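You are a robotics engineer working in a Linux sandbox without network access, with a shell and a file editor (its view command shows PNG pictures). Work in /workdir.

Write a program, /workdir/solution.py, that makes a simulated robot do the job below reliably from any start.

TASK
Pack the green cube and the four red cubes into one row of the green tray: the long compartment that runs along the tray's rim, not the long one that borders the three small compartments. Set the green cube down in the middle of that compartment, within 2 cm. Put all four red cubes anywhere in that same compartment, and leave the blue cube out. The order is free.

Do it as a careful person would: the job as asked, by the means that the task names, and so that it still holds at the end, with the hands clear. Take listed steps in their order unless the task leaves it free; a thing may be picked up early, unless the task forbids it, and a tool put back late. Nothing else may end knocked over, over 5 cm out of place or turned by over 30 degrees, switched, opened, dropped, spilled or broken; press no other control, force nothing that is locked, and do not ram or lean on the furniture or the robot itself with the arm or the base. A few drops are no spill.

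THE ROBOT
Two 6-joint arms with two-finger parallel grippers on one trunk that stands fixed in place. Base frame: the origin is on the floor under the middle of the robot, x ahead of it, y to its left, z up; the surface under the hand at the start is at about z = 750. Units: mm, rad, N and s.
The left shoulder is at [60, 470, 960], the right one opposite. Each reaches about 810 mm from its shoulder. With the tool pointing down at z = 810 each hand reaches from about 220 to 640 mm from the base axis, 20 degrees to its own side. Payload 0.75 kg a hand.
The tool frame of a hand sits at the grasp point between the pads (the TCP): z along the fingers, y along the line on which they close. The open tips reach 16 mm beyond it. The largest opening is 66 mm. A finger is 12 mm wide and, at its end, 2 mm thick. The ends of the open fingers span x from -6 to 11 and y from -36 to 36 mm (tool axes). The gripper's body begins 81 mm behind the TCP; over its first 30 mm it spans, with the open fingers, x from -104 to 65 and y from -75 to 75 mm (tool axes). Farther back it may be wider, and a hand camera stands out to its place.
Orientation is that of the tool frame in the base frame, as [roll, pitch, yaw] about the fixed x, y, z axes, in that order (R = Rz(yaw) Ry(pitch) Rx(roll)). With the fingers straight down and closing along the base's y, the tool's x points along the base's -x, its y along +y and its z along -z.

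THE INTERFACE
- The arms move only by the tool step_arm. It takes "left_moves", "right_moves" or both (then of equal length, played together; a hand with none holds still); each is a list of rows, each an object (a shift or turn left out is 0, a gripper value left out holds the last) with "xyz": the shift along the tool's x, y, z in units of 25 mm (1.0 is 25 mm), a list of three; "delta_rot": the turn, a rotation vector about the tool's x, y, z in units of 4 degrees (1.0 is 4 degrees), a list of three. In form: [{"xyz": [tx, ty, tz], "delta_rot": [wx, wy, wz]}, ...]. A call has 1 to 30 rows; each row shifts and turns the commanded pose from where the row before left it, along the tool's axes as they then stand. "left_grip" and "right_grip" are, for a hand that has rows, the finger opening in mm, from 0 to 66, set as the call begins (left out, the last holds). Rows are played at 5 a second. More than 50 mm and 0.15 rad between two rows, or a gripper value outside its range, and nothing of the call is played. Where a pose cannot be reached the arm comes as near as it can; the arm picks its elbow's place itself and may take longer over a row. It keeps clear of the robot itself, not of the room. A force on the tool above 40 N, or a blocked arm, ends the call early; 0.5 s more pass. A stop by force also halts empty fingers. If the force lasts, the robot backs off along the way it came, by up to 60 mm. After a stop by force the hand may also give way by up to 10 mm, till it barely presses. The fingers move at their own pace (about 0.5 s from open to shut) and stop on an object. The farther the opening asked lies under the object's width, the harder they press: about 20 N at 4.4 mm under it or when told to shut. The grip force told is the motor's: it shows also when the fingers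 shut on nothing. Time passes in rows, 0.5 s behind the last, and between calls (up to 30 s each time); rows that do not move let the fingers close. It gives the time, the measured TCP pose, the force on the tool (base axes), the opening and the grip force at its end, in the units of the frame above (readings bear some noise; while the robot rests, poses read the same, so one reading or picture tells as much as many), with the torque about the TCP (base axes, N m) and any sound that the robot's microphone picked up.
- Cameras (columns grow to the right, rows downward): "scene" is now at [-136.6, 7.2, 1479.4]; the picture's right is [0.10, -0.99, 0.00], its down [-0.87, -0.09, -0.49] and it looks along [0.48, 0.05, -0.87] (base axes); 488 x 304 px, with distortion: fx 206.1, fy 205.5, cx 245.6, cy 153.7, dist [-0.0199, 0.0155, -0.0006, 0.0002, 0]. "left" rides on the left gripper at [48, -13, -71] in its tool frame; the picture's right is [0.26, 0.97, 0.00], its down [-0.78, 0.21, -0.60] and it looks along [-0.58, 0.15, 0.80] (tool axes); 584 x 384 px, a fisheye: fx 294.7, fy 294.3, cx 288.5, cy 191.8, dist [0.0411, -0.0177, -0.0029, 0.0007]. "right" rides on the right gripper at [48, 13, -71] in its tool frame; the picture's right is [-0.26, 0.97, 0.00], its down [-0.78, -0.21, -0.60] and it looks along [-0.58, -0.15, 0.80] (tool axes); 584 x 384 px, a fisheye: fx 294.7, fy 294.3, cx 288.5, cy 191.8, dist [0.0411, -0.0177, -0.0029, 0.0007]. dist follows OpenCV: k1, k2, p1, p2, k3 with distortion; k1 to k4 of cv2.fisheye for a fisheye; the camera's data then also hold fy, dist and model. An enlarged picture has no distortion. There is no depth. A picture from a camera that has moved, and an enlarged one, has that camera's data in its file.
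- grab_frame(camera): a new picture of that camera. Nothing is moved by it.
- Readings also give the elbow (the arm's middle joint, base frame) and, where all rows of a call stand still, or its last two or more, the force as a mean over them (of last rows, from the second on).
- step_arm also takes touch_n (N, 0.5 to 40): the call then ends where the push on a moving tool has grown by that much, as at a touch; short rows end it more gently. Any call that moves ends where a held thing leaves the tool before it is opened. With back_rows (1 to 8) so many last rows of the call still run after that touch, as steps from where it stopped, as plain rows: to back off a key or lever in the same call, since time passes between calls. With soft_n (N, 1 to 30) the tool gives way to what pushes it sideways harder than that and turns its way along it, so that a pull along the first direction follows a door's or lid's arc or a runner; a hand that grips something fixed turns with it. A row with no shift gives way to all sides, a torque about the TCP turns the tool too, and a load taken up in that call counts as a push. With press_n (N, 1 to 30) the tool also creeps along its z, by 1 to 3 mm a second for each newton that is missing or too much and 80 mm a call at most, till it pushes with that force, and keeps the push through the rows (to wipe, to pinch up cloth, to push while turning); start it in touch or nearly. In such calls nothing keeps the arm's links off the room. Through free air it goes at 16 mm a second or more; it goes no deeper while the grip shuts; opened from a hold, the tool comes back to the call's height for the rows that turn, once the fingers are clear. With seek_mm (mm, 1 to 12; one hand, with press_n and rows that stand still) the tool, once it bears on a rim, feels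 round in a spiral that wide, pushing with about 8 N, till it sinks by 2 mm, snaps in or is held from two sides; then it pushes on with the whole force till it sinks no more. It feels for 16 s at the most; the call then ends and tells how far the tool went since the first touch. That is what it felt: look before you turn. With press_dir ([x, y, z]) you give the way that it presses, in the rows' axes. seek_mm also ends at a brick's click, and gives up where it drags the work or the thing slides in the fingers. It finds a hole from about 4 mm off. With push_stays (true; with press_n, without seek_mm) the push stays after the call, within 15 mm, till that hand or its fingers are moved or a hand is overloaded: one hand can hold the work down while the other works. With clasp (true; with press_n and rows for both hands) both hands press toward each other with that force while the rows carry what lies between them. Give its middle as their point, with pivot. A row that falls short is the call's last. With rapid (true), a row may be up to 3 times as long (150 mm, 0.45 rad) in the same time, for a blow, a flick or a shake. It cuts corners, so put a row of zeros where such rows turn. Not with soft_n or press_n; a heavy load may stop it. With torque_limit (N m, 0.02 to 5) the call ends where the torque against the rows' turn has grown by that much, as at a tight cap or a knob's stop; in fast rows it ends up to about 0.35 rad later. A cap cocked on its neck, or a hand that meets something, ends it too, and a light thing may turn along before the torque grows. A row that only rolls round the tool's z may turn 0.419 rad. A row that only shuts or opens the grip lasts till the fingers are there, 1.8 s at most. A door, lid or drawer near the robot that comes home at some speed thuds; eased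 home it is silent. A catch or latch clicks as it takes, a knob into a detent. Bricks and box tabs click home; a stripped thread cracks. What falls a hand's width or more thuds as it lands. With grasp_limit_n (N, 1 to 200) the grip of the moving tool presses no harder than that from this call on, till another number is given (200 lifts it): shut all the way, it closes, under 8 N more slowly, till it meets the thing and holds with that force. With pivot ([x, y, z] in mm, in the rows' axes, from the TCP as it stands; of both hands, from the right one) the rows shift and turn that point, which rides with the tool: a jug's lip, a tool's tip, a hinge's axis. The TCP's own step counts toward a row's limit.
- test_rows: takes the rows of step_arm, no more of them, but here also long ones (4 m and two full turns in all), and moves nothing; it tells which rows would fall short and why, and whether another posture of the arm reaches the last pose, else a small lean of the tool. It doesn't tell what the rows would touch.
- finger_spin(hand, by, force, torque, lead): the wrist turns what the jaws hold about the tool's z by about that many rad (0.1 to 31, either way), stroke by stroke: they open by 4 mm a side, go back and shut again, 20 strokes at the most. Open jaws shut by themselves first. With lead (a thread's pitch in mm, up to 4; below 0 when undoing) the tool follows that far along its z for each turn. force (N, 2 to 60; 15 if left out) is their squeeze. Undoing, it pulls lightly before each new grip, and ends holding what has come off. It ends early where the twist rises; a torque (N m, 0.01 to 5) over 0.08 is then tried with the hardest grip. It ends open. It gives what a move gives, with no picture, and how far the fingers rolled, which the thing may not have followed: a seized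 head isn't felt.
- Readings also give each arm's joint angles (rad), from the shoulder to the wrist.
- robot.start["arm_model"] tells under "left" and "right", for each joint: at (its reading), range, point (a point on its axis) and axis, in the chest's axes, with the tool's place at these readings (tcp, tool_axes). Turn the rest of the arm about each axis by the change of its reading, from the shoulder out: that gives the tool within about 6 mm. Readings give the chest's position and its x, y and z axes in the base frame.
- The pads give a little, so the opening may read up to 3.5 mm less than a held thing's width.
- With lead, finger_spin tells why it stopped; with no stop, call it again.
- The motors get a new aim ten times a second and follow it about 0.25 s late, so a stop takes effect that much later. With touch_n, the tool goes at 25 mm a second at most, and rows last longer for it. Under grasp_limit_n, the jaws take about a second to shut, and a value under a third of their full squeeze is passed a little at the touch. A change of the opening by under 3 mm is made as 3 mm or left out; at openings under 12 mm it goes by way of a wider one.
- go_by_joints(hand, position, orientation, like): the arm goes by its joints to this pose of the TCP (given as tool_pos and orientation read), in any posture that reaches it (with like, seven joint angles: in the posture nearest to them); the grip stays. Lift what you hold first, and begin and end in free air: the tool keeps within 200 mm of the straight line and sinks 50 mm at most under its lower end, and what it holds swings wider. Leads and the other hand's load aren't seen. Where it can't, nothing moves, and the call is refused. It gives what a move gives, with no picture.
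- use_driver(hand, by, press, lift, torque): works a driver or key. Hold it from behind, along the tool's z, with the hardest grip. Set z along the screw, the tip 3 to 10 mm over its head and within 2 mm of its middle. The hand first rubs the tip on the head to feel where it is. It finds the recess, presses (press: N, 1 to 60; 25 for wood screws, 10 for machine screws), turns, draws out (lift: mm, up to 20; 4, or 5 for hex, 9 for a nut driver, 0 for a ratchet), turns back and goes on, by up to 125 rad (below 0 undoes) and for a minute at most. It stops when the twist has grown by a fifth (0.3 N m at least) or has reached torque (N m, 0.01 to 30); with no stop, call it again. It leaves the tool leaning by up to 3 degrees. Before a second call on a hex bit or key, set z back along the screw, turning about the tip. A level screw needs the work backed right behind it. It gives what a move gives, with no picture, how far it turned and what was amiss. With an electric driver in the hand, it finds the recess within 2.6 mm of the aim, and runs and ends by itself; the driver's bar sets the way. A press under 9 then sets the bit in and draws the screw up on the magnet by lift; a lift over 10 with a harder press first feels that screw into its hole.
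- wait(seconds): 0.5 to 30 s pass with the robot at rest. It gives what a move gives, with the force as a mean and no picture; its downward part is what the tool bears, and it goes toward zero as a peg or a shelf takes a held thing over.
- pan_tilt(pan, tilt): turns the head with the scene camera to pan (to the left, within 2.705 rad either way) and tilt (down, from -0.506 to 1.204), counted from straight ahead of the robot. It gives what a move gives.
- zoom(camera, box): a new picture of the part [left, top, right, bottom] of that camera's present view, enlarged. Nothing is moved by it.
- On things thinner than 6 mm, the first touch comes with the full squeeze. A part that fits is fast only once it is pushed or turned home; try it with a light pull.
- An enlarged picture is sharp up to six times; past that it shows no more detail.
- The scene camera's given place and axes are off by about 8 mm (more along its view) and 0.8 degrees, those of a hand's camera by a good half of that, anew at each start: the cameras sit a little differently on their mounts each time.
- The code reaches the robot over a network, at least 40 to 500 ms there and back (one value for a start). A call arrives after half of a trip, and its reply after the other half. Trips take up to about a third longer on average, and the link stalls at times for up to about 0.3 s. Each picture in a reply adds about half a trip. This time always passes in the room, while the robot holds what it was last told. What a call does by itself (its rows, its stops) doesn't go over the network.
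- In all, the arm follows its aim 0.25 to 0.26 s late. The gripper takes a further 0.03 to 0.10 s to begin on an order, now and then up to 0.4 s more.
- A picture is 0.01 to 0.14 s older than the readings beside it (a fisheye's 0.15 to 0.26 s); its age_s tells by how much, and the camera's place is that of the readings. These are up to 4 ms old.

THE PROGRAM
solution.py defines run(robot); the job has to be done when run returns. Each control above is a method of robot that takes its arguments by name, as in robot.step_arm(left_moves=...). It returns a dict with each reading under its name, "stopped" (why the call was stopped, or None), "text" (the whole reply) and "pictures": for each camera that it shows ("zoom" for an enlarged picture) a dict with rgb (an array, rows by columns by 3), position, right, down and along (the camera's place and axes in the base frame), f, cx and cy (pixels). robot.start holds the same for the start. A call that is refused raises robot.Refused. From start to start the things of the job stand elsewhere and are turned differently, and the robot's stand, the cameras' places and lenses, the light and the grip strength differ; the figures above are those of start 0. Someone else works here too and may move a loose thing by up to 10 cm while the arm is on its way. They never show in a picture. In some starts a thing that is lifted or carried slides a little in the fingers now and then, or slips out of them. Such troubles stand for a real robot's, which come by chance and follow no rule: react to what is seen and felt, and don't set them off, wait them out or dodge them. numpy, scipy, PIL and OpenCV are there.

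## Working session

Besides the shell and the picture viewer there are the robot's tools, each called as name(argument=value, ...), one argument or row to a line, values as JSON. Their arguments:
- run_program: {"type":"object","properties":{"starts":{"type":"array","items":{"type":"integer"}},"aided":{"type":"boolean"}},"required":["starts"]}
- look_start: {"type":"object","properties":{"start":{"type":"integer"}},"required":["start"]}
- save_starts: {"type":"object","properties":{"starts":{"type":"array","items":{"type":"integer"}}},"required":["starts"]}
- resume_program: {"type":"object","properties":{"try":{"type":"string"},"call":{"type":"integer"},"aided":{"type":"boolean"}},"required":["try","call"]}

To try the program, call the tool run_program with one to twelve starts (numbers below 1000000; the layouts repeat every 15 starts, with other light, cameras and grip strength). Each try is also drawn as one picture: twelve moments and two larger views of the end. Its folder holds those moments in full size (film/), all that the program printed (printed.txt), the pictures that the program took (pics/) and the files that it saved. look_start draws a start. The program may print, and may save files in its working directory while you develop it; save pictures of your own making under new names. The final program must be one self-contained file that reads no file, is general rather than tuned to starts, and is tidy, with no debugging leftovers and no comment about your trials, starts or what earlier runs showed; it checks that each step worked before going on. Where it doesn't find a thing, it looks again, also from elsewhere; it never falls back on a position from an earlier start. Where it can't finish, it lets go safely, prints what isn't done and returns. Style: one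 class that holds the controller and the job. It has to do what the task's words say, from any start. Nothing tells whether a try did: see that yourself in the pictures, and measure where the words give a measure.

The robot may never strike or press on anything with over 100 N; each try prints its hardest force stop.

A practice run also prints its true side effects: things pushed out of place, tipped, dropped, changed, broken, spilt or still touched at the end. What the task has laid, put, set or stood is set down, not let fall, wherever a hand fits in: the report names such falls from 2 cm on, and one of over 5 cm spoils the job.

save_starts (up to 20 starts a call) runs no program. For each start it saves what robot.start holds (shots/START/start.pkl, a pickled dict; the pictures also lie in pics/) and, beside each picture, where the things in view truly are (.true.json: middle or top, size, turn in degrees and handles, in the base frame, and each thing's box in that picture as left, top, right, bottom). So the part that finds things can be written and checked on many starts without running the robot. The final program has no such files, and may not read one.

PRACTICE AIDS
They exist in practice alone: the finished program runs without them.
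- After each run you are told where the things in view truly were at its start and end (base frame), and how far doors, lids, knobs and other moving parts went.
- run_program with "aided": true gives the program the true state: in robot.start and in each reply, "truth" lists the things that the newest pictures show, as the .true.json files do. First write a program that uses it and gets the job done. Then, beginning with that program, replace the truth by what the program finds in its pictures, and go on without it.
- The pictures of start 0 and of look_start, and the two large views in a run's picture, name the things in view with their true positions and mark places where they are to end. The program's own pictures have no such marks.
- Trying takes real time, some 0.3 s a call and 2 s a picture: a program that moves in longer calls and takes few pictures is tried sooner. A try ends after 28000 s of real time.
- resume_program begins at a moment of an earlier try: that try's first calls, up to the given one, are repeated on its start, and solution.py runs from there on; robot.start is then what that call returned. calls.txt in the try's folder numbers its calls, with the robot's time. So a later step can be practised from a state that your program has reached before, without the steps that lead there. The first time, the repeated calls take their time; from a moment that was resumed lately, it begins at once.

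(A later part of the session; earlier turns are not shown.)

```bash
cd /workdir/dev; ls; cat build.sh; wc -l core.py job.py harness.py; cat core.py
```

```text
build.sh
core.py
fit_finger.py
fit_kin.py
fit_tray.py
harness.py
job.py
lib0.py
mont.py
prog.py
showlog.py
sub.py
t_fing.py
t_look.py
t_mosaic.py
t_plan.py
t_plate.py
t_stats.py
t_survey.py
t_wall.py
trayfit.pkl
#!/bin/bash
cd /workdir/dev
cat core.py job.py > prog.py
if [ "$1" = final ]; then cp prog.py ../solution.py; else cat prog.py harness.py > ../solution.py; fi
  537 core.py
  500 job.py
   48 harness.py
 1085 total
"""Packs the green cube and the four red cubes into the tray's long outer compartment.

The head camera maps the tray and the cubes. Before each grasp and each release, the hand's
camera fits the edges of that map to its picture, which tells where the hand truly is.
A cube that no single hand can bring to its place is first set down where the other hand,
or another grasp, takes it over. Lengths are in mm, angles in rad, poses are 4 x 4 matrices.
"""
import itertools
from types import SimpleNamespace as Record

import cv2
import numpy as np
from scipy import linalg, ndimage
from scipy.spatial.transform import Rotation

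DEGREE = np.pi / 180

# The table and the things on it. The tray's x runs along its long compartments.
TABLE = 750.0
HALF = 15.0
COUNTS = {"green": 1, "red": 4, "blue": 1}
TRAY_FLOOR = 4.0
ROW_Y = 76.5
RED_SLOTS, GREEN_TOLERANCE = (-103.0, -51.0, 51.0, 103.0), 13.0
TRAY_WALLS = np.array([  # middle x, y and half length, half width, half height
    [0, 115.5, 150, 4.5, 17.5], [0, -115.5, 150, 4.5, 17.5],
    [145.5, 0, 4.5, 120, 17.5], [-145.5, 0, 4.5, 120, 17.5],
    [0, 42.5, 142, 2, 16.5], [0, -35, 142, 2, 16.5],
    [47, -73, 2, 38, 16.5], [-47, -73, 2, 38, 16.5]])

# The robot's build and its ways of moving.
SIDES = {"left": 1, "right": -1}
SHOULDER, LINK_LENGTH, HAND_LENGTH = (60.0, 470.0, 960.0), 303.0, 200.0
PLATE_MIDDLE, PLATE_HALF = (0.0, 0.0, 790.0), (182.0, 620.0, 45.0)
OPEN, FINGER_TIP = 66.0, 16.0
ROW_LENGTH, ROW_TURN, LEG_ROWS = 28.0, 0.11, 6
STILL = {"xyz": [0.0, 0.0, 0.0]}
HIGH, CARRY, LOW = 95.0, 68.0, 40.0
PARK_POSITION = (300.0, 520.0, 970.0)
HOLD_POSITIONS = {"left": (290.0, 520.0, 850.0), "right": (290.0, -280.0, 850.0)}
NEAR_AREA, WIDE_AREA = ((170, 800), (-450, 620)), ((150, 850), (-800, 800))
HEAD_TILT = 0.9
HEAD_SEARCH = ((0.12, NEAR_AREA, 2), (-0.15, WIDE_AREA, 3), (0.35, WIDE_AREA, 3))  # pan, area, tiles a side

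# Grasps and moves.
GRASP_DEPTH = 10.0
LEANS, BANKS = np.radians([0, 12, 24, 35]), np.radians([0, 10, -10])
GRASP_OPENINGS, RELEASE_OPENINGS = (OPEN, 56.0, 48.0, 43.0, 38.0), (38.0, 34.0)
HELD_WIDTH = (24.0, 34.0)
STRAYS = (0, -3, 3, -7, 7, -14, 14, -22, 22)
RELAY_MIDDLE, RELAY_COST = (340.0, 0.0, TABLE), 6.0
MOST_MOVES, MOST_SETBACKS = 40, 6

# How far things may be from where they are read. The arm's errors: six joints, the map's turn
# and shift, the tool's shift and turn, and a shift and turn that change from pose to pose.
ERROR_SPREAD = np.repeat([0.03, 0.055, 0.02, 10.0, 2.0, 0.008, 2.5, 0.012], 3)
MAP_SHIFT = slice(9, 12)
HEAD_SPREAD = np.diag(np.repeat([8.0, 0.014], 3) ** 2)
MOUNT_SPREAD = np.diag(np.repeat([5.5, 0.008], 3) ** 2)
LOAD_SPREAD = np.diag(np.array([4.0, 0.7, 4.0, 0.04, 0.12, 0.02]) ** 2)
RIGID = np.repeat([0.01, 1e-5], 3)
FIXED = np.diag(RIGID ** 2)

# Kinds of edge in a picture.
CONTOUR, CREASE, RIDGE = range(3)


# ---------------------------------------------------------------------------- geometry

def turn(vector):
    return cv2.Rodrigues(np.asarray(vector, float))[0]


def turn_vector(matrix):
    return Rotation.from_matrix(matrix).as_rotvec()


def make_pose(position, rotation=np.eye(3)):
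    pose = np.eye(4)
    pose[:3, :3], pose[:3, 3] = rotation, position
    return pose


def upright(x, y, z, yaw):
    return make_pose((x, y, z), turn((0, 0, yaw)))


def raised(pose, height):
    return make_pose((0, 0, height)) @ pose


def transform(pose, points):
    return points @ pose[:3, :3].T + pose[:3, 3]


def to_local(pose, points):
    return (points - pose[:3, 3]) @ pose[:3, :3]


def nudge(pose, change, pivot):
    """The pose shifted by change[:3] and turned by change[3:] about the pivot."""
    rotation = turn(change[3:])
    return make_pose(pivot + change[:3] - rotation @ pivot, rotation) @ pose


def heading(pose):
    """The yaw of a pose whose y axis lies about level."""
    return np.arctan2(-pose[0, 1], pose[1, 1])


def wrap(angle):
    return (angle + np.pi) % (2 * np.pi) - np.pi


def tool_rotation(yaw, lean=0.0, bank=0.0):
    """Fingers down, the camera looking toward yaw, the tips leaning that way and banking to the left."""
    return turn((0, 0, yaw)) @ turn((bank, 0, 0)) @ np.diag([-1.0, 1.0, -1.0]) @ turn((0, -lean, 0))


def boxes_of(things):
    """The things' solid parts, as poses and half sizes."""
    boxes = []
    for thing in things:
        if thing.kind == "tray":
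            boxes += [(thing.pose @ make_pose((x, y, h)), (a, b, h)) for x, y, a, b, h in TRAY_WALLS]
        elif thing.kind == "plate":
            boxes.append((thing.pose, PLATE_HALF))
        else:
            boxes.append((thing.pose, (HALF,) * 3))
    return (np.array([pose for pose, _ in boxes]).reshape(-1, 4, 4),
            np.array([half for _, half in boxes]).reshape(-1, 1, 3))


def clearance(points, boxes):
    """The least distance from the points to the boxes; below zero inside one."""
    poses, halves = boxes
    beyond = np.abs((points - poses[:, None, :3, 3]) @ poses[:, :3, :3]) - halves
    return (np.linalg.norm(np.maximum(beyond, 0), axis=2) + np.minimum(beyond.max(2), 0)).min()


def rays_hit(eye, points, boxes, grow=0.0, length=1.0):
    """Which rays from the eye meet a box, up to a multiple of the way to their point."""
    poses, halves = boxes
    start = (eye - poses[:, None, :3, 3]) @ poses[:, :3, :3]
    way = (points - eye) @ poses[:, :3, :3] + 1e-9
    low, high = (-halves - grow - start) / way, (halves + grow - start) / way
    enter, leave = np.minimum(low, high).max(2), np.maximum(low, high).min(2)
    return ((enter < leave) & (leave > 0) & (enter < length)).any(0)


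def finger_points(opening):
    """Points on the two wedge-shaped fingers, in the tool frame."""
    points = []
    for back, side in itertools.product((0, 4, 8, 12, 16, 20, 25, 32, 45, 65, 85), (-1, 1)):
        front = 5 + 0.2 * back + (8 if back > 30 else 0)
        for x, y in itertools.product(np.linspace(-5 - 0.36 * back, front, 4), (0.1 * back, 2 + 0.46 * back)):
            points.append((x, side * (opening / 2 + y), FINGER_TIP - back))
    return np.array(points)


FINGERS = {opening: finger_points(opening) for opening in (OPEN, 56.0, 48.0, 43.0, 38.0, 34.0)}
HAND_BODY = np.array(
    [(x, y, -81) for x in (-104, 65) for y in range(-75, 76, 10)]
    + [(x, y, -81) for x in range(-90, 60, 15) for y in (-75, 75)]
    + list(itertools.product((-104, 65), (-75, 0, 75), (-111,)))
    + list(itertools.product((40, 58), (-24, -8, 8, 24), (-66,))), float)
CUBE_CORNERS = HALF * np.array(list(itertools.product((-1, 1), repeat=3)))
CUBE_SIDES = HALF * np.array([(x, y, 0) for x in np.linspace(-1, 1, 5) for y in np.linspace(-1, 1, 5)])


# ---------------------------------------------------------------------------- pictures

def make_view(picture):
    left, _, right = np.linalg.svd(np.array([picture[key] for key in ("right", "down", "along")]).T)
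    return Record(rgb=picture["rgb"], pose=make_pose(picture["position"], left @ right),
                  focal=np.array([picture["f"], picture.get("fy", picture["f"])]),
                  centre=np.array([picture["cx"], picture["cy"]]),
                  model=picture.get("model"), dist=picture.get("dist"))


def project(view, points, pose=None):
    x, y, z = to_local(view.pose if pose is None else pose, points).T
    if view.model == "fisheye":
        radius = np.hypot(x, y) + 1e-9
        angle = np.minimum(np.arctan2(radius, z), 1.7)
        scale = angle * np.polyval([*view.dist[3::-1], 1], angle ** 2) / radius
    else:
        scale = 1 / np.maximum(z, 1.0)
    return np.column_stack([x * scale, y * scale]) * view.focal + view.centre


def sample(image, pixels, outside=0.0):
    pixels = pixels.astype(np.float32)
    return cv2.remap(image, pixels[..., 0], pixels[..., 1], cv2.INTER_LINEAR,
                     borderMode=cv2.BORDER_CONSTANT, borderValue=outside)


def top_view(views, area):
    """Views from one place, merged as seen straight down: 1 px is 1 mm at the cubes' tops."""
    (near, far), (right, left) = area
    eye, level = views[0].pose[:3, 3], TABLE + 2 * HALF
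    x, y = np.meshgrid(np.arange(far, near, -1.0), np.arange(left, right, -1.0), indexing="ij")
    points = np.column_stack([x.ravel(), y.ravel(), np.full(x.size, level)])
    total, weights = np.zeros(x.shape + (3,), np.float32), np.full(x.shape, 1e-6, np.float32)
    for view in views:
        pixels = project(view, points).reshape(x.shape + (2,))
        inset = np.minimum(pixels, np.array(view.rgb.shape[1::-1]) - 1 - pixels).min(2)
        weight = np.clip(inset, 0, 20).astype(np.float32)
        total += sample(view.rgb, pixels) * weight[..., None]
        weights += weight
    down = make_pose(eye, [[0, -1, 0], [-1, 0, 0], [0, 0, -1]])
    return read_colours(Record(rgb=total / weights[..., None], pose=down, model=None,
                               focal=np.full(2, eye[2] - level),
                               centre=np.array([left - eye[1], far - eye[0]])))


def ramp(values, low, high):
    return np.clip((values - low) / (high - low), 0, 1).astype(np.float32)


def read_colours(view):
    """Adds, for each kind of thing, where its colour shows and a signal that falls at its edge."""
    image = cv2.GaussianBlur(view.rgb.astype(np.float32), (0, 0), 0.8)
    pixels = image[::3, ::3].reshape(-1, 3)
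    pale = pixels[(pixels[:, 1] > 70) & (np.abs(pixels[:, 0] - pixels[:, 1]) < 0.12 * pixels[:, 1])]
    white = np.median(pale, axis=0) if len(pale) > 200 else np.full(3, 170.0)
    red, green, blue = cv2.split((image / [white[0], white[1], white[1]]).astype(np.float32))
    brightest = np.maximum(np.maximum(red, green), blue)
    chroma = cv2.GaussianBlur(brightest - np.minimum(np.minimum(red, green), blue), (0, 0), 1.0)
    dark = ((brightest < 0.4) & (chroma < 0.03 + 0.2 * brightest)).astype(np.uint8)
    view.masked = cv2.morphologyEx(dark, cv2.MORPH_OPEN, np.ones((7, 7), np.uint8)).astype(np.float32)
    scale = brightest + 0.15
    view.shows = {
        "red": ramp((red - green - np.maximum(green - blue, 0)) / scale, 0.08, 0.2),
        "green": np.maximum(
            ramp(np.minimum(blue - red, 1.5 * (green - blue)) / scale, 0.07, 0.17),
            ramp(np.minimum(green - red, 3 * (blue - red)), 0.06, 0.16) * ramp(green, 0.95, 1.1)
            * ramp(green - blue, 0, 0.04)),
        "blue": ramp(np.minimum(blue - red, 2 * (blue - green)) / scale, 0.22, 0.36),
        "tray": ramp(np.minimum(green - red, 1.5 * (green - blue)) / scale, 0.06, 0.14),
        "fingers": ramp(-green, -0.42, -0.28)}
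    view.signal = {"red": red - green, "green": green + blue - 2 * red, "blue": blue - red,
                   "tray": green - red, "fingers": -green}
    view.shade = np.log(red + green + blue + 0.15)
    view.bare = (green > 0.5) & (np.abs(red - green) < 0.1) & (blue < green + 0.1)
    return view


def paint(view, corners, grow):
    """The pixels that the hull of these points covers, grown by some pixels."""
    area = np.zeros(view.masked.shape, np.uint8)
    hull = cv2.convexHull(np.round(project(view, corners)).astype(np.int32))
    cv2.fillConvexPoly(area, hull, 1)
    return cv2.dilate(area, np.ones((2 * grow + 1,) * 2, np.uint8)) > 0


# ---------------------------------------------------------------------------- edge models
# Each gives points, their tangents, their outward directions and their kinds of edge.

def cube_edges(eye):
    rows = []
    for axis, first, second in itertools.product(range(3), (-1, 1), (-1, 1)):
        along, a, b = np.roll(np.eye(3), -axis, axis=0) * [[1], [first], [second]]
        faces_seen = int(eye @ a > HALF) + int(eye @ b > HALF)
        if faces_seen:
            rows += [((a + b) * (HALF - 0.3) + along * step, along, a + b,
                      CONTOUR if faces_seen == 1 else CREASE) for step in np.linspace(-12, 12, 7)]
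    return rows


def tray_loop(length, width, radius, height):
    points, outward = [], []
    for quarter in range(4):
        rotation = turn((0, 0, quarter * np.pi / 2))
        a, b = (width, length) if quarter % 2 else (length, width)
        for y in np.linspace(radius - b, b - radius, 28):
            points.append(rotation @ (a, y, height))
            outward.append(rotation[:, 0])
        for angle in np.pi / 8 * np.arange(1, 4):
            normal = np.array([np.cos(angle), np.sin(angle), 0])
            points.append(rotation @ (np.array([a - radius, b - radius, height]) + radius * normal))
            outward.append(rotation @ normal)
    return np.array(points), np.array(outward)


TRAY_RIM, TRAY_OUTWARD = tray_loop(150, 120, 16.5, 34)
TRAY_FOOT, _ = tray_loop(141, 111, 12, 1)
TRAY_ALONG = np.cross((0, 0, 1), TRAY_OUTWARD)


def tray_edges(eye):
    wall_seen = ((eye - TRAY_RIM) * np.cross(TRAY_ALONG, TRAY_RIM - TRAY_FOOT)).sum(1) > 0
    rows = [(foot, along, outward - (0, 0, 1), CONTOUR) if seen else (rim, along, outward + (0, 0, 1), CONTOUR)
            for rim, foot, along, outward, seen in zip(TRAY_RIM, TRAY_FOOT, TRAY_ALONG, TRAY_OUTWARD, wall_seen)]
    ridges = [((x, y, 32), (1, 0, 0)) for y in (42.5, -35) for x in range(-130, 131, 10)]
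    ridges += [((x, y, 32), (0, 1, 0)) for x in (-47, 47) for y in range(-102, -44, 6)]
    return rows + [(point, along, (0, 0, 1), RIDGE) for point, along in ridges
                   if eye[2] - 32 > 0.35 * np.linalg.norm(eye - point)]


def finger_edges(_eye):
    """The contour of the open fingers near their tips."""
    rows = []
    for side in (-1, 1):
        inner = side * (OPEN / 2 - 0.1)
        for start, along, steps, outward in (
                ((-5, inner, FINGER_TIP), (1, 0, 0), np.linspace(2, 8, 6), (0, 0, 1)),
                ((-5, inner, FINGER_TIP), (-0.361, side * 0.102, -1), np.linspace(2, 36, 14), (-1, -side, 0)),
                ((5, inner + side * 1.9, FINGER_TIP), (0.193, side * 0.458, -1), np.linspace(2, 24, 14), (1, side, 0))):
            rows += [(np.add(start, np.multiply(along, step)), along, outward, CONTOUR) for step in steps]
    return rows


def visible_edges(view, camera, things, poses, pivot):
    """The things' edge points in the picture, and how they shift as camera and things move."""
    eye, parts = camera[:3, 3], []
    placed = [Record(kind=thing.kind, pose=pose) for thing, pose in zip(things, poses)]
    for index, thing in enumerate(placed):
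        model = {"tray": tray_edges, "fingers": finger_edges}.get(thing.kind, cube_edges)
        points, along, outward, kinds = map(np.array, zip(*model(to_local(thing.pose, eye))))
        points = transform(thing.pose, points)
        others = [other for other in placed if other is not thing]
        twins = [other for other in others if other.kind == thing.kind]
        kinds[rays_hit(eye, points, boxes_of(twins), 1.5, np.inf)] = CREASE
        keep = ~rays_hit(eye, points, boxes_of(others), 0.7, 0.985)
        parts.append([array[keep] for array in (points, along @ thing.pose[:3, :3].T, outward @ thing.pose[:3, :3].T,
                                                kinds, np.full(len(points), index))])
    points, along, outward, kinds, owners = map(np.concatenate, zip(*parts))
    pixels = project(view, points, camera)
    slope = np.stack([project(view, points + 0.1 * axis, camera) - pixels for axis in np.eye(3)], 2) / 0.1
    normals = np.einsum("nij,nj->ni", slope, along)[:, ::-1] * (1, -1)
    normals /= np.linalg.norm(normals, axis=1, keepdims=True) + 1e-9
    normals[np.einsum("ni,nij,nj->n", normals, slope, outward) < 0] *= -1

    def shift_about(centres):
        return np.concatenate([slope, np.cross((points - centres)[:, None], slope)], 2)

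    return Record(pixels=pixels, normals=normals, kinds=kinds, owners=owners,
                  colours=np.array([thing.kind for thing in things])[owners],
                  by_camera=-shift_about(pivot), by_thing=shift_about(np.array(poses)[owners, :3, 3]))


def measure_edges(view, edges, radius):
    """How far along its normal each edge lies in the picture, which were found, which are in sight."""
    steps, gap = np.arange(-radius - 4, radius + 4.1, 0.5), 7
    lines = edges.pixels[:, None] + edges.normals[:, None] * steps[:, None]
    masked = sample(view.masked, lines, 1.0) > 0.3
    masked[edges.colours == "fingers"] = False
    response = np.zeros(masked.shape)
    for colour in set(edges.colours):
        rows = (edges.colours == colour) & (edges.kinds == CONTOUR)
        if rows.any():
            shows = sample(view.shows[colour], lines[rows])
            fall = -ndimage.gaussian_filter1d(sample(view.signal[colour], lines[rows]), 2, order=1)
            response[rows] = fall / 0.004 * (np.roll(shows, gap, 1) - np.roll(shows, -gap, 1) > 0.3)
    if radius <= 6:
        shade = sample(view.shade, lines)
        ridges, creases = edges.kinds == RIDGE, edges.kinds == CREASE
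        response[ridges] = -ndimage.gaussian_filter1d(shade[ridges], 2.5, order=2) / 0.002
        if radius <= 3:
            response[creases] = np.abs(ndimage.gaussian_filter1d(shade[creases], 2, order=1)) / 0.008
    usable = ~(np.roll(masked, gap, 1) | np.roll(masked, -gap, 1)) & (np.abs(steps) <= radius)
    peaks = (response >= np.roll(response, 1, 1)) & (response >= np.roll(response, -1, 1)) & (response > 1)
    score = np.sqrt(np.maximum(response, 0)) * peaks * usable * (1 - 0.6 * (steps / radius) ** 2)
    rows, best = np.arange(len(score)), np.clip(score.argmax(1), 1, len(steps) - 2)
    before, at, after = (response[rows, best + k] for k in (-1, 0, 1))
    offsets = steps[best] + 0.25 * np.clip((after - before) / (2 * at - before - after + 1e-9), -1, 1)
    return offsets, score[rows, best] > 0, usable[:, len(steps) // 2]


def fit(view, things, spread, pivot, radii, start=np.zeros(6)):
    """Moves the camera (covariance: spread) and the things (each within its slack) onto the picture's edges."""
    prior = linalg.block_diag(np.linalg.inv(spread), *[np.diag(thing.slack ** -2.0) for thing in things])
    change = np.concatenate([start, np.zeros(6 * len(things))])

    def posed():
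        return [nudge(thing.pose, own, thing.pose[:3, 3]) for thing, own in zip(things, change[6:].reshape(-1, 6))]

    for radius in radii:
        edges = visible_edges(view, nudge(view.pose, change[:6], pivot), things, posed(), pivot)
        offsets, found, in_sight = measure_edges(view, edges, radius)
        jacobian = np.zeros((len(offsets), 1 + len(things), 6))
        jacobian[:, 0] = np.einsum("ni,nij->nj", edges.normals, edges.by_camera)
        jacobian[np.arange(len(offsets)), 1 + edges.owners] = np.einsum("ni,nij->nj", edges.normals, edges.by_thing)
        jacobian = jacobian.reshape(len(offsets), -1)
        trust = found * np.where(edges.kinds == CREASE, 0.4, 1.0) / (0.8 + 0.15 * radius) ** 2
        misfit = offsets
        for _ in range(5):
            weights = trust / (1 + (misfit / (0.6 * radius)) ** 2) ** 2
            information = jacobian.T @ (weights[:, None] * jacobian) + prior
            step = np.linalg.solve(information, jacobian.T @ (weights * offsets) - prior @ change)
            misfit = offsets - jacobian @ step
        change = change + step
    matched = found & in_sight & (np.abs(misfit) < 1.6)
    distinct = in_sight & (edges.kinds != CREASE)
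    seen = np.bincount(edges.owners[distinct], minlength=len(things))
    hits = np.bincount(edges.owners[distinct & matched], minlength=len(things))
    return Record(camera=change[:6], spread=np.linalg.inv(information)[:6, :6], poses=posed(), seen=seen,
                  share=hits / np.maximum(seen, 1), ridges=int((matched & (edges.kinds == RIDGE)).sum()),
                  score=matched.sum() - 0.5 * (distinct & ~matched).sum() - 0.5 * change @ prior @ change)


def likely_cameras(view, things, spread, pivot):
    """A few camera changes within the spread at which the things' colours end at their contours."""
    edges = visible_edges(view, view.pose, things, [thing.pose for thing in things], pivot)
    size = np.array(view.masked.shape[::-1])
    rows = np.flatnonzero((edges.kinds == CONTOUR) & (np.abs(edges.pixels - size / 2) < size / 2 + 50).all(1))
    if len(rows) < 10:
        return [np.zeros(6)]
    rows = rows[::1 + len(rows) // 200]
    root = np.linalg.cholesky(spread)
    _, pixels_per_sigma, ways = np.linalg.svd((edges.by_camera[rows] @ root).reshape(-1, 6), full_matrices=False)
    counts = np.minimum(np.round(3 * pixels_per_sigma[:3] / np.sqrt(len(rows)) / 6), (22, 22, 5)).astype(int)
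    sigmas = np.array(list(itertools.product(*[np.arange(-n, n + 1) * 3 / max(n, 1) for n in counts])))
    sigmas = sigmas[np.linalg.norm(sigmas, axis=1) <= 3.2]
    changes = sigmas @ ways[:3] @ root.T
    scores = -1.0 * (sigmas ** 2).sum(1)
    for colour in set(edges.colours[rows]):
        own = rows[edges.colours[rows] == colour]
        shows = cv2.GaussianBlur(view.shows[colour], (0, 0), 2.5)
        if colour != "fingers":
            shows[view.masked > 0] = np.nan
        pixels = edges.pixels[own] + np.einsum("nij,kj->kni", edges.by_camera[own], changes)
        inside, outside = (sample(shows, pixels + reach * edges.normals[own], np.nan) for reach in (-5, 5))
        scores += np.nansum(inside - outside - 0.25, axis=1)
    starts = []
    while len(starts) < 3 and np.isfinite(scores).any():
        starts.append(changes[scores.argmax()])
        shifts = np.einsum("nij,kj->kni", edges.by_camera[rows[::8]], changes - starts[-1])
        scores[np.linalg.norm(shifts, axis=2).mean(1) < 20] = -np.inf
    return starts


def locate(view, things, spread, pivot):
    """The best fit of camera and things, searched over the camera's whole spread."""
    return max((fit(view, things, spread, pivot, (16, 12, 8, 6, 4, 3, 3), start)
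                for start in likely_cameras(view, things, spread, pivot)), key=lambda result: result.score)


def on_table(kind, pose, shift, twist):
    """A thing that may lie this far off its pose, but only by sliding and turning on its support."""
    return Record(kind=kind, pose=pose, slack=np.array([shift, shift, 0.2, 0.002, 0.002, twist]))


# ---------------------------------------------------------------------------- finding things

def top_point(view, pixel):
    """The x and y of a top view's pixel."""
    return view.pose[:2, 3] - (np.asarray(pixel) - view.centre)[::-1]


def outline_kernel(size, half_sizes, yaw, sweep=(0, 0)):
    """A rectangle as a top view shows it, swept along a vector in x and y."""
    corners = np.array(list(itertools.product((-1, 1), repeat=2))) * half_sizes @ turn((0, 0, yaw))[:2, :2].T
    pixels = size // 2 - np.vstack([corners, corners + sweep])[:, ::-1]
    kernel = np.zeros((size, size), np.uint8)
    cv2.fillConvexPoly(kernel, cv2.convexHull(np.round(pixels * 16).astype(np.int32)), 255, cv2.LINE_AA, 4)
    return kernel.astype(np.float32) / 255


def mean_under(image, kernel):
    return cv2.filter2D(image, -1, kernel / max(kernel.sum(), 1), borderType=cv2.BORDER_CONSTANT)


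def find_tray(view, spread):
    """The fit of the tray to a top view, or None. The dividers tell which way round it lies."""
    green = np.where(view.masked > 0, 0.4, view.shows["tray"]).astype(np.float32)
    small = cv2.resize(green, None, fx=0.25, fy=0.25, interpolation=cv2.INTER_AREA)
    guesses = []
    for yaw in np.arange(0, 180, 4) * DEGREE:
        inner, outer = outline_kernel(111, (37, 30), yaw), outline_kernel(111, (42, 35), yaw)
        _, score, _, pixel = cv2.minMaxLoc(mean_under(small, inner) - 0.7 * mean_under(small, outer - inner))
        guesses.append((score, yaw, *top_point(view, np.multiply(pixel, 4) + 1.5)))
    _, yaw, x, y = max(guesses)
    fits = [fit(view, [on_table("tray", upright(x, y, TABLE, yaw + flip), 30, 0.2)], spread, view.pose[:3, 3],
                (20, 14, 10, 6, 4, 3, 3)) for flip in (0, np.pi)]
    worse, best = sorted(fits, key=lambda result: result.ridges)
    sure = best.seen[0] > 50 and best.share[0] > 0.6 and best.ridges > worse.ridges + 10
    return best if sure else None


def support(tray, x, y):
    """The height of what a cube at x, y stands on."""
    local = to_local(tray.pose, np.array([x, y, TABLE]))
    return TABLE + (TRAY_FLOOR if abs(local[0]) < 145 and abs(local[1]) < 115 else 0)


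def cube_guesses(view, colour, tray):
    """Places in a top view with this colour, an even square top and a cube's sides, best first."""
    shows, eye = view.shows[colour], view.pose[:3, 3]
    slopes = [np.hypot(cv2.Sobel(image, -1, 1, 0), cv2.Sobel(image, -1, 0, 1)) / 8
              for image in (view.shade, view.signal[colour])]
    edge = ramp(np.maximum(*slopes), 0.015, 0.06)
    labels, _ = ndimage.label(cv2.morphologyEx((shows > 0.5).astype(np.uint8), cv2.MORPH_CLOSE, np.ones((5, 5))))
    guesses = []
    for label, (rows, columns) in enumerate(ndimage.find_objects(labels), 1):
        if not 350 < (labels[rows, columns] == label).sum() < 3000 * COUNTS[colour]:
            continue
        corner = np.maximum([columns.start - 10, rows.start - 10], 0)
        crop = np.s_[corner[1]:rows.stop + 10, corner[0]:columns.stop + 10]
        middle = top_point(view, ((columns.start + columns.stop) / 2, (rows.start + rows.stop) / 2))
        sweep = (eye[:2] - middle) * 2 * HALF / (eye[2] - TABLE)
        yaws, scores, wholes = np.arange(0, 90, 5) * DEGREE, [], []
        for yaw in yaws:
            core, inner, outer = (outline_kernel(131, (half, half), yaw) for half in (10, 13, 15.5))
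            whole, around = (outline_kernel(131, (half, half), yaw, sweep) for half in (15.5, 19))
            top = mean_under(shows[crop], inner)
            scores.append(np.where(top > 0.7, top, -9) + 0.5 * mean_under(shows[crop], whole - outer)
                          - 0.4 * mean_under(shows[crop], around - whole)
                          + mean_under(edge[crop], outer - inner) - 1.2 * mean_under(edge[crop], core))
            wholes.append(whole)
        scores = np.array(scores)
        best, unexplained = scores.max(0), np.pad(shows[crop], 65)
        grid = np.mgrid[:best.shape[0], :best.shape[1]]
        while best.max() > 1.1:
            row, column = np.unravel_index(best.argmax(), best.shape)
            which, window = scores[:, row, column].argmax(), unexplained[row:row + 131, column:column + 131]
            new = (window * wholes[which]).sum() > 170
            if new:
                x, y = top_point(view, corner + (column, row))
                floor = support(tray, x, y)
                x, y = eye[:2] + ((x, y) - eye[:2]) * (eye[2] - floor - 2 * HALF) / view.focal[0]
                guesses.append((best[row, column], upright(x, y, floor + HALF, yaws[which])))
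                window *= 1 - cv2.dilate(wholes[which], np.ones((5, 5)))
            best[np.hypot(grid[0] - row, grid[1] - column) < (27 if new else 8)] = 0
    return [pose for _, pose in sorted(guesses, key=lambda guess: -guess[0])]


def find_cubes(view, tray, missing, known):
    """Up to so many more cubes of each colour in a top view, apart from the known ones."""
    cubes = []
    for colour, count in missing.items():
        poses = [pose for pose in (cube_guesses(view, colour, tray) if count else [])
                 if all(np.linalg.norm(pose[:2, 3] - cube.pose[:2, 3]) > 25 for cube in known)]
        cubes += [on_table(colour, pose, 3, 0.12) for pose in poses[:count]]
    result = fit(view, [tray] + cubes, FIXED, view.pose[:3, 3], (4, 3, 3))
    return [on_table(cube.kind, pose, 2.0, 0.08) for cube, pose in zip(cubes, result.poses[1:])]
```

```bash
cd /workdir/dev; cat job.py | head -420
```

```text
# ---------------------------------------------------------------------------- the arms

def unit(vector):
    return vector / np.linalg.norm(vector)


def wrist_offset(arm, tool):
    return tool[:3, 3] - HAND_LENGTH * tool[:3, 2] - arm.shoulder


def joint_axes(arm, tool):
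    """A point on each joint's axis and its direction, for a tool pose with the elbow up."""
    way = wrist_offset(arm, tool)
    across, reach = unit(np.cross((0, 0, 1), way)), np.linalg.norm(way)
    elbow = way / 2 + np.sqrt(max(LINK_LENGTH ** 2 - reach ** 2 / 4, 0)) * np.cross(way / reach, across)
    forearm = unit(way - elbow)
    return (arm.shoulder + np.array([0 * way, 0 * way, elbow, way, way, way]),
            np.array([(0, 0, 1), across, across, forearm, unit(np.cross(forearm, tool[:3, 2])), tool[:3, 2]]))


def error_slopes(arm, tool):
    """How the tool shifts and turns with each of the errors listed in ERROR_SPREAD."""
    points, axes = joint_axes(arm, tool)
    points = np.vstack([points, np.tile(RELAY_MIDDLE, (3, 1))])
    axes = np.vstack([axes, np.eye(3)])
    turns = np.vstack([np.cross(axes, tool[:3, 3] - points).T, axes.T])
    return np.hstack([turns, np.eye(6)[:, :3], linalg.block_diag(tool[:3, :3], tool[:3, :3]), np.eye(6)])


def true_pose(arm, read):
    return nudge(read, error_slopes(arm, read) @ arm.errors, read[:3, 3])


def motor_pose(arm, true):
    """What the motors read when the tool truly has this pose."""
    read = true
    for _ in range(3):
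        read = nudge(true, -error_slopes(arm, read) @ arm.errors, true[:3, 3])
    return read


def unwound_heading(arm, tool):
    """The tool's heading, counted the way round that the wrist can roll."""
    x, y, _ = wrist_offset(arm, tool)
    return np.arctan2(y, x) + wrap(heading(tool) - np.arctan2(y, x))


def rows_between(arm, start, goal):
    """The rows of step_arm along a straight line from one tool pose to another."""
    first, last = unwound_heading(arm, start), unwound_heading(arm, goal)
    tilt = turn((0, 0, -first)) @ start[:3, :3]
    swing = turn_vector(turn((0, 0, -last)) @ goal[:3, :3] @ tilt.T)
    way = goal[:3, 3] - start[:3, 3]
    count = 1 + int(max(np.linalg.norm(way) / ROW_LENGTH, np.hypot(last - first, np.linalg.norm(swing)) / ROW_TURN))
    poses = [make_pose(start[:3, 3] + part * way, turn((0, 0, first + part * (last - first))) @ turn(part * swing) @ tilt)
             for part in np.linspace(0, 1, count + 1)]
    return [{"xyz": (to_local(before, after[:3, 3]) / 25).tolist(),
             "delta_rot": (turn_vector(before[:3, :3].T @ after[:3, :3]) / (4 * DEGREE)).tolist()}
            for before, after in zip(poses, poses[1:])]


# ---------------------------------------------------------------------------- planning

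def tool_at(place, stance):
    """The tool's pose for holding a cube that stands at this place."""
    rotation = tool_rotation(heading(place) + stance.twist, stance.lean, stance.bank)
    return raised(make_pose(place[:3, 3] - GRASP_DEPTH * rotation[:, 2], rotation), HALF * abs(stance.bank))


def hovering(tool, height):
    """The tool's pose at a height above; a leaning tool also backs off, to keep the place in sight."""
    back = max(height - LOW, 0)
    return make_pose((0, 0, height - back) - tool[:3, 2] * back / -tool[2, 2]) @ tool


def beyond(value, limit, scale):
    return (max(value - limit, 0) / scale) ** 2


def strain(arm, tool, lean):
    """How hard this pose is for the arm, which is shaky with a straight elbow or wrist; infinite if too hard."""
    way = wrist_offset(arm, tool) - arm.errors[MAP_SHIFT]
    reach, roll = np.linalg.norm(way), abs(wrap(heading(tool) - np.arctan2(way[1], way[0])))
    if reach > 585 or roll > 150 * DEGREE - 1.3 * lean:
        return np.inf
    bend = np.arcsin(reach / (2 * LINK_LENGTH)) + np.arcsin(way[2] / reach) - lean
    if bend < 11 * DEGREE:
        return np.inf
    return beyond(reach, 505, 25) + beyond(26 * DEGREE, bend, 7 * DEGREE) + beyond(roll, 90 * DEGREE, 50 * DEGREE)


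def crowding(tool, opening, boxes):
    """How tight the room is for the fingers and the gripper's body; infinite if they don't fit."""
    fingers, body = (min(clearance(points, boxes), points[:, 2].min() - TABLE)
                     for points in (transform(tool, FINGERS[opening]), transform(tool, HAND_BODY)))
    if fingers < -3 or body < 6:
        return np.inf
    return beyond(5.5, fingers, 2) + beyond(25, body, 10)


def best_stance(arm, place, lean, openings, boxes, failures):
    """The cheapest way for a hand with this lean to take or leave a cube at a place."""
    best = Record(cost=np.inf)
    for bank, twist in itertools.product(BANKS, np.arange(4) * np.pi / 2):
        stance = Record(arm=arm, place=place, twist=twist, lean=lean, bank=bank)
        tool = tool_at(place, stance)
        cost = strain(arm, tool, lean) + (lean / (40 * DEGREE)) ** 2 + (bank / (7 * DEGREE)) ** 2
        if cost < best.cost:
            cost += 4 * sum(np.exp(-np.linalg.norm(tool[:3, 3] - pose[:3, 3]) / 40 - np.linalg.norm(tool[:3, :3] - pose[:3, :3]))
                            for name, pose in failures if name == arm.name)
            room, stance.opening = min((crowding(tool, opening, boxes) + (openings[0] - opening) / 10, opening)
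                                       for opening in openings)
            stance.cost = cost + room
            best = cheapest([best, stance])
    return best


def cheapest(options):
    return min(options, key=lambda option: option.cost, default=Record(cost=np.inf))


def in_row(tray, cube):
    x, y, _ = to_local(tray.pose, cube.pose[:3, 3])
    return abs(x) < 134 and abs(y - ROW_Y) < 27


def misplaced(tray, cubes):
    """The green and red cubes that are still to be moved."""
    def from_middle(cube):
        return np.linalg.norm(to_local(tray.pose, cube.pose[:3, 3])[:2] - (0, ROW_Y))

    green = [cube for cube in cubes if cube.kind == "green" and from_middle(cube) > GREEN_TOLERANCE]
    return green + [cube for cube in cubes if cube.kind == "red"
                    and (not in_row(tray, cube) or (green and from_middle(cube) < 40))]


def row_places(tray, colour, others):
    """Free places for a cube in the tray's row, each with the cost of its straying from a slot."""
    slots, strays = ((0.0,), STRAYS[:5]) if colour == "green" else (RED_SLOTS, STRAYS)
    boxes, places = boxes_of([tray] + others), []
    for slot, along, across in itertools.product(slots, strays, (0, -6, 6)):
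        place = tray.pose @ make_pose((slot + along, ROW_Y + across, TRAY_FLOOR + HALF))
        if (colour == "green" or abs(slot + along) > 44) and clearance(transform(place, CUBE_SIDES), boxes) > 6:
            places.append((place, (along / 4) ** 2 + (across / 12) ** 2))
    return places


def relay_places(view, others):
    """Bare places on the table where a cube can wait for another grasp, each with a cost."""
    boxes, places = boxes_of(others), []
    for x, y in itertools.product(range(-80, 121, 40), range(-160, 161, 40)):
        middle = np.add(RELAY_MIDDLE, (x, y, HALF))
        column, row = np.round(project(view, middle[None])[0]).astype(int)
        room = clearance(middle[None], boxes)
        if room > 62 and view.bare[row - 35:row + 35, column - 35:column + 35].mean() > 0.9:
            places += [(upright(*middle, yaw), beyond(90, room, 30) + beyond(room, 120, 100))
                       for yaw in np.arange(0, 90, 15) * DEGREE]
    return places


# ---------------------------------------------------------------------------- the job

class Packer:
    """The controller of the head and both arms, and the job. A step that fails raises RuntimeError."""

    def __init__(self, robot):
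        self.robot, self.reading = robot, robot.start
        self.arms = [self.new_arm(name, side) for name, side in SIDES.items()]
        self.plate = Record(kind="plate", pose=make_pose(PLATE_MIDDLE))
        self.head_offset = None
        self.table, self.tray, self.cubes = None, None, []
        self.load = None
        self.failures = []

    def new_arm(self, name, side):
        arm = Record(name=name, side=side, shoulder=np.multiply(SHOULDER, (1, side, 1)), parked=False, mount=None,
                     errors=np.zeros(len(ERROR_SPREAD)), spread=np.diag(ERROR_SPREAD ** 2), last_look=np.eye(4))
        arm.told_mount = np.linalg.inv(self.read_pose(arm)) @ make_view(self.reading["pictures"][name]).pose
        return arm

    # Moving

    def read_pose(self, arm):
        rotation = Rotation.from_euler("xyz", self.reading[f"{arm.name}_orientation"]).as_matrix()
        return make_pose(self.reading[f"{arm.name}_tool_pos"], rotation)

    def tool_pose(self, arm):
        return true_pose(arm, self.read_pose(arm))

    def width(self, arm):
        return self.reading[f"{arm.name}_grip_width"]

    def play(self, arm, rows, **options):
        arm.parked = False
        self.reading = self.robot.step_arm(**{f"{arm.name}_moves": rows + [STILL]}, **options)
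        if self.load and self.load.arm is arm and self.width(arm) < HELD_WIDTH[0]:
            self.load = None
            raise RuntimeError("the cube has left the fingers")
        if self.reading["stopped"]:
            raise RuntimeError(f"the {arm.name} arm was stopped: {self.reading['stopped']}")

    def set_grip(self, arm, opening):
        self.play(arm, [STILL] * 3, **{f"{arm.name}_grip": opening})

    def move(self, arm, goal):
        """Goes to a pose in short legs, each aimed anew from where the soft arm has got to."""
        for _ in range(12):
            rows = rows_between(arm, self.read_pose(arm), motor_pose(arm, goal))
            self.play(arm, rows[:LEG_ROWS])
            if len(rows) <= LEG_ROWS:
                return
        raise RuntimeError(f"the {arm.name} arm doesn't get to its goal")

    def settle(self, arm, goal, tolerance):
        """Goes to a pose and takes out what the joints' friction leaves over."""
        for _ in range(3):
            self.move(arm, goal)
            tool = self.tool_pose(arm)
            miss = np.linalg.norm(tool[:3, 3] - goal[:3, 3])
            if miss < tolerance and np.linalg.norm(turn_vector(tool[:3, :3].T @ goal[:3, :3])) < 3 * DEGREE:
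                return
        if miss > tolerance + 4.5:
            raise RuntimeError(f"the {arm.name} hand stays {miss:.0f} mm off its goal")

    def descend(self, arm, tool):
        """Goes down in short steps. The last is not corrected sideways, which would drag what it touches."""
        for height, tolerance in ((28, 4), (16, 4), (6, 2.5)):
            self.settle(arm, raised(tool, height), tolerance)
        for _ in range(2):
            self.move(arm, tool)
            gap = self.tool_pose(arm)[2, 3] - tool[2, 3]
            if gap < 2:
                return
            tool = raised(self.tool_pose(arm), -gap)
        if gap > 6:
            raise RuntimeError(f"something holds the {arm.name} hand up")

    def ascend(self, arm):
        """Rises till hand and cube clear the tray. The wrist moves before the stiffer joints do, so it is held back."""
        tool = self.tool_pose(arm)
        points, axes = joint_axes(arm, tool)
        held_back = nudge(tool, np.concatenate([np.zeros(3), -DEGREE * axes[1]]), points[-1])
        rise = TABLE + HALF + GRASP_DEPTH + CARRY - tool[2, 3]
        for height in (14, 30):
            if height < rise:
                self.move(arm, raised(held_back, height))
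        if rise > 5:
            self.move(arm, raised(tool, rise))

    def park(self, arm):
        """Takes the arm out of the head camera's view. A held cube stays low and over the table."""
        if not arm.parked:
            self.ascend(arm)
            holding = self.load and self.load.arm is arm
            position = HOLD_POSITIONS[arm.name] if holding else np.multiply(PARK_POSITION, (1, arm.side, 1))
            self.move(arm, make_pose(position, tool_rotation(0)))
            arm.parked = True

    # Looking

    def head_views(self, area, rows):
        """Enlarged pictures of the head camera that cover an area of the table."""
        whole = make_view(self.robot.grab_frame(camera="scene")["pictures"]["scene"])
        size, views = np.array(whole.rgb.shape[1::-1]) - 1, []
        xs, ys = np.linspace(*area[0], rows + 1), np.linspace(*area[1], rows + 1)
        for i, j in itertools.product(range(rows), repeat=2):
            corners = np.array(list(itertools.product((xs[i] - 10, xs[i + 1] + 10), (ys[j] - 10, ys[j + 1] + 10),
                                                      [TABLE + HALF])))
            pixels = np.clip(project(whole, corners), 0, size)
            if np.ptp(pixels, axis=0).min() > 10:
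                reply = self.robot.zoom(camera="scene", box=[*pixels.min(0).tolist(), *pixels.max(0).tolist()])
                views.append(make_view(reply["pictures"]["zoom"]))
        return views

    def table_view(self, pan, area, rows):
        """A top view of an area. The first sight of the tray tells how the head camera truly sits."""
        if np.abs(np.subtract(self.reading["head pan, tilt"], (pan, HEAD_TILT))).max() > 0.02:
            self.robot.pan_tilt(pan=pan, tilt=HEAD_TILT)
            self.reading = self.robot.wait(seconds=0.5)
        views = self.head_views(area, rows)
        told = views[0].pose
        if self.head_offset is None:
            found = find_tray(top_view(views, area), HEAD_SPREAD)
            if found:
                self.head_offset = np.linalg.inv(told) @ nudge(told, found.camera, told[:3, 3])
        for view in views:
            view.pose = told if self.head_offset is None else told @ self.head_offset
        return top_view(views, area)

    def missing(self):
        present = [cube.kind for cube in self.cubes] + ([self.load.kind] if self.load else [])
        return {colour: count - present.count(colour) for colour, count in COUNTS.items()}

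    def survey(self):
        """Maps the tray and the cubes, and looks farther round for what doesn't show."""
        for arm in self.arms:
            self.park(arm)
        self.tray, self.cubes = None, []
        for pan, area, rows in HEAD_SEARCH:
            view = self.table_view(pan, area, rows)
            if self.tray is None:
                found = find_tray(view, FIXED)
                if not found:
                    continue
                self.table, self.tray = view, on_table("tray", found.poses[0], 0.7, 0.004)
            self.cubes += find_cubes(view, self.tray, self.missing(), self.cubes)
            if not (self.missing()["red"] or self.missing()["green"]):
                return
        if self.tray is None:
            raise RuntimeError("the tray is not in sight")

    def hand_view(self, arm):
        return read_colours(make_view(self.robot.grab_frame(camera=arm.name)["pictures"][arm.name]))

    def find_mount(self, arm):
        """Finds where the hand's camera truly sits, from a picture of the open fingers before a light ground."""
        view, eye = read_colours(make_view(self.robot.start["pictures"][arm.name])), arm.told_mount[:3, 3]
        for place in (None, (380, 200, 0), (380, 100, -50), (300, 250, 30)):
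            if place:
                x, y, yaw = np.multiply(place, (1, arm.side, arm.side * DEGREE))
                self.move(arm, make_pose((x, y, TABLE + 160), tool_rotation(yaw)))
                view = self.hand_view(arm)
            view.pose = arm.told_mount
            result = locate(view, [Record(kind="fingers", pose=np.eye(4), slack=RIGID)], MOUNT_SPREAD, eye)
            if result.share[0] > 0.8:
                arm.mount = nudge(arm.told_mount, result.camera, eye)
                return
        raise RuntimeError(f"the {arm.name} camera doesn't show its fingers clearly")

    def find_load(self, arm, view):
        """Finds how the held cube sits in the fingers, and masks it in the picture."""
        view.pose, load = arm.mount, self.load
        result = locate(view, [Record(kind=load.kind, pose=load.pose, slack=RIGID)], LOAD_SPREAD, load.pose[:3, 3])
        if result.seen[0] >= 8 and result.share[0] > 0.6:
            load.pose = nudge(np.eye(4), result.camera, load.pose[:3, 3])
            load.pose = np.linalg.inv(load.pose) @ result.poses[0]
        view.masked[paint(view, transform(load.pose, CUBE_CORNERS), 5)] = 1

    def look(self, arm, target):
        """Learns the arm's errors from the hand's picture. The target, if any, has to show where it is mapped."""
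        view = self.hand_view(arm)
        read = view.pose @ np.linalg.inv(arm.told_mount)
        if self.load:
            self.find_load(arm, view)

        # The last six errors are those that no model explains; they fade as the hand moves on.
        kept = np.ones(len(ERROR_SPREAD))
        kept[-6:] = 0.9 * np.exp(-np.linalg.norm(read[:3, 3] - arm.last_look[:3, 3]) / 200
                                 - np.linalg.norm(read[:3, :3] - arm.last_look[:3, :3]))
        arm.errors, arm.last_look = arm.errors * kept, read
        arm.spread = arm.spread * np.outer(kept, kept) + np.diag((1 - kept ** 2) * ERROR_SPREAD ** 2)

        tool, slopes, things = true_pose(arm, read), error_slopes(arm, read), [self.tray] + self.cubes
        view.pose = tool @ arm.mount
        expected = slopes @ arm.spread @ slopes.T
        result = locate(view, things, expected, tool[:3, 3])
        shown = [seen >= 8 and share > 0.5 for seen, share in zip(result.seen, result.share)]
        if result.share @ result.seen < 0.6 * result.seen.sum() or not any(
                ok for ok, thing in zip(shown, things) if target is None or thing is target):
            if target is None:
                return
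            arm.spread = arm.spread + np.diag(ERROR_SPREAD ** 2) / 4
            raise RuntimeError(f"the {target.kind} one is not where it was")
        gain = arm.spread @ slopes.T @ np.linalg.inv(expected)
        arm.errors = arm.errors + gain @ result.camera
        arm.spread = arm.spread - gain @ (expected - result.spread) @ gain.T
        for thing, pose, ok in zip(things, result.poses, shown):
            if ok:
                thing.pose = pose

    # Planning

    def stances(self, places, openings, others, holds):
        """For each hold, a pair of arm and lean, the cheapest stance at any of the places."""
        boxes, found = boxes_of([self.tray, self.plate] + others), []
        for arm, lean in holds:
            options = []
            for place, cost in places:
                if cost < cheapest(options).cost:
                    options.append(best_stance(arm, place, lean, openings, boxes, self.failures))
                    options[-1].cost += cost
            found.append(cheapest(options))
        return found

    def plan(self, colour, others, grasps):
        """The cheapest of the grasps with a release to follow it: in the row, or else at a relay place."""
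        holds = [(arm, lean) for arm in self.arms for lean in LEANS]
        own_holds = [(grasp.arm, grasp.lean) for grasp in grasps]
        row = row_places(self.tray, colour, others)
        options = [Record(cost=grasp.cost + release.cost, grasp=grasp, release=release, final=True)
                   for grasp, release in zip(grasps, self.stances(row, RELEASE_OPENINGS, others, own_holds))]
        if cheapest(options).cost > RELAY_COST:
            finals = [final for final in self.stances(row, RELEASE_OPENINGS, others, holds) if final.cost < np.inf]
            final_holds = [(final.arm, final.lean) for final in finals]
            for place in relay_places(self.table, [self.tray, self.plate] + others):
                onward = min([final.cost + grasp.cost for final, grasp
                              in zip(finals, self.stances([place], (OPEN,), others, final_holds))], default=np.inf)
                if onward + RELAY_COST < cheapest(options).cost:
                    options += [Record(cost=grasp.cost + release.cost + onward + RELAY_COST, grasp=grasp,
                                       release=release, final=False)
                                for grasp, release in zip(grasps, self.stances([place], (56.0,), others, own_holds))]
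        return cheapest(options)

    def choose(self):
        """The cheapest move of any cube that is still to be moved."""
        holds, options = [(arm, lean) for arm in self.arms for lean in LEANS], []
        for cube in misplaced(self.tray, self.cubes):
            others = [other for other in self.cubes if other is not cube]
            grasps = self.stances([(cube.pose, 0)], GRASP_OPENINGS, others, holds)
            options.append(self.plan(cube.kind, others, [grasp for grasp in grasps if grasp.cost < np.inf]))
            options[-1].cube = cube
        return cheapest(options)

    # The job

    def pick(self, cube, stance):
        arm = stance.arm
        if self.width(arm) < OPEN - 1:
```

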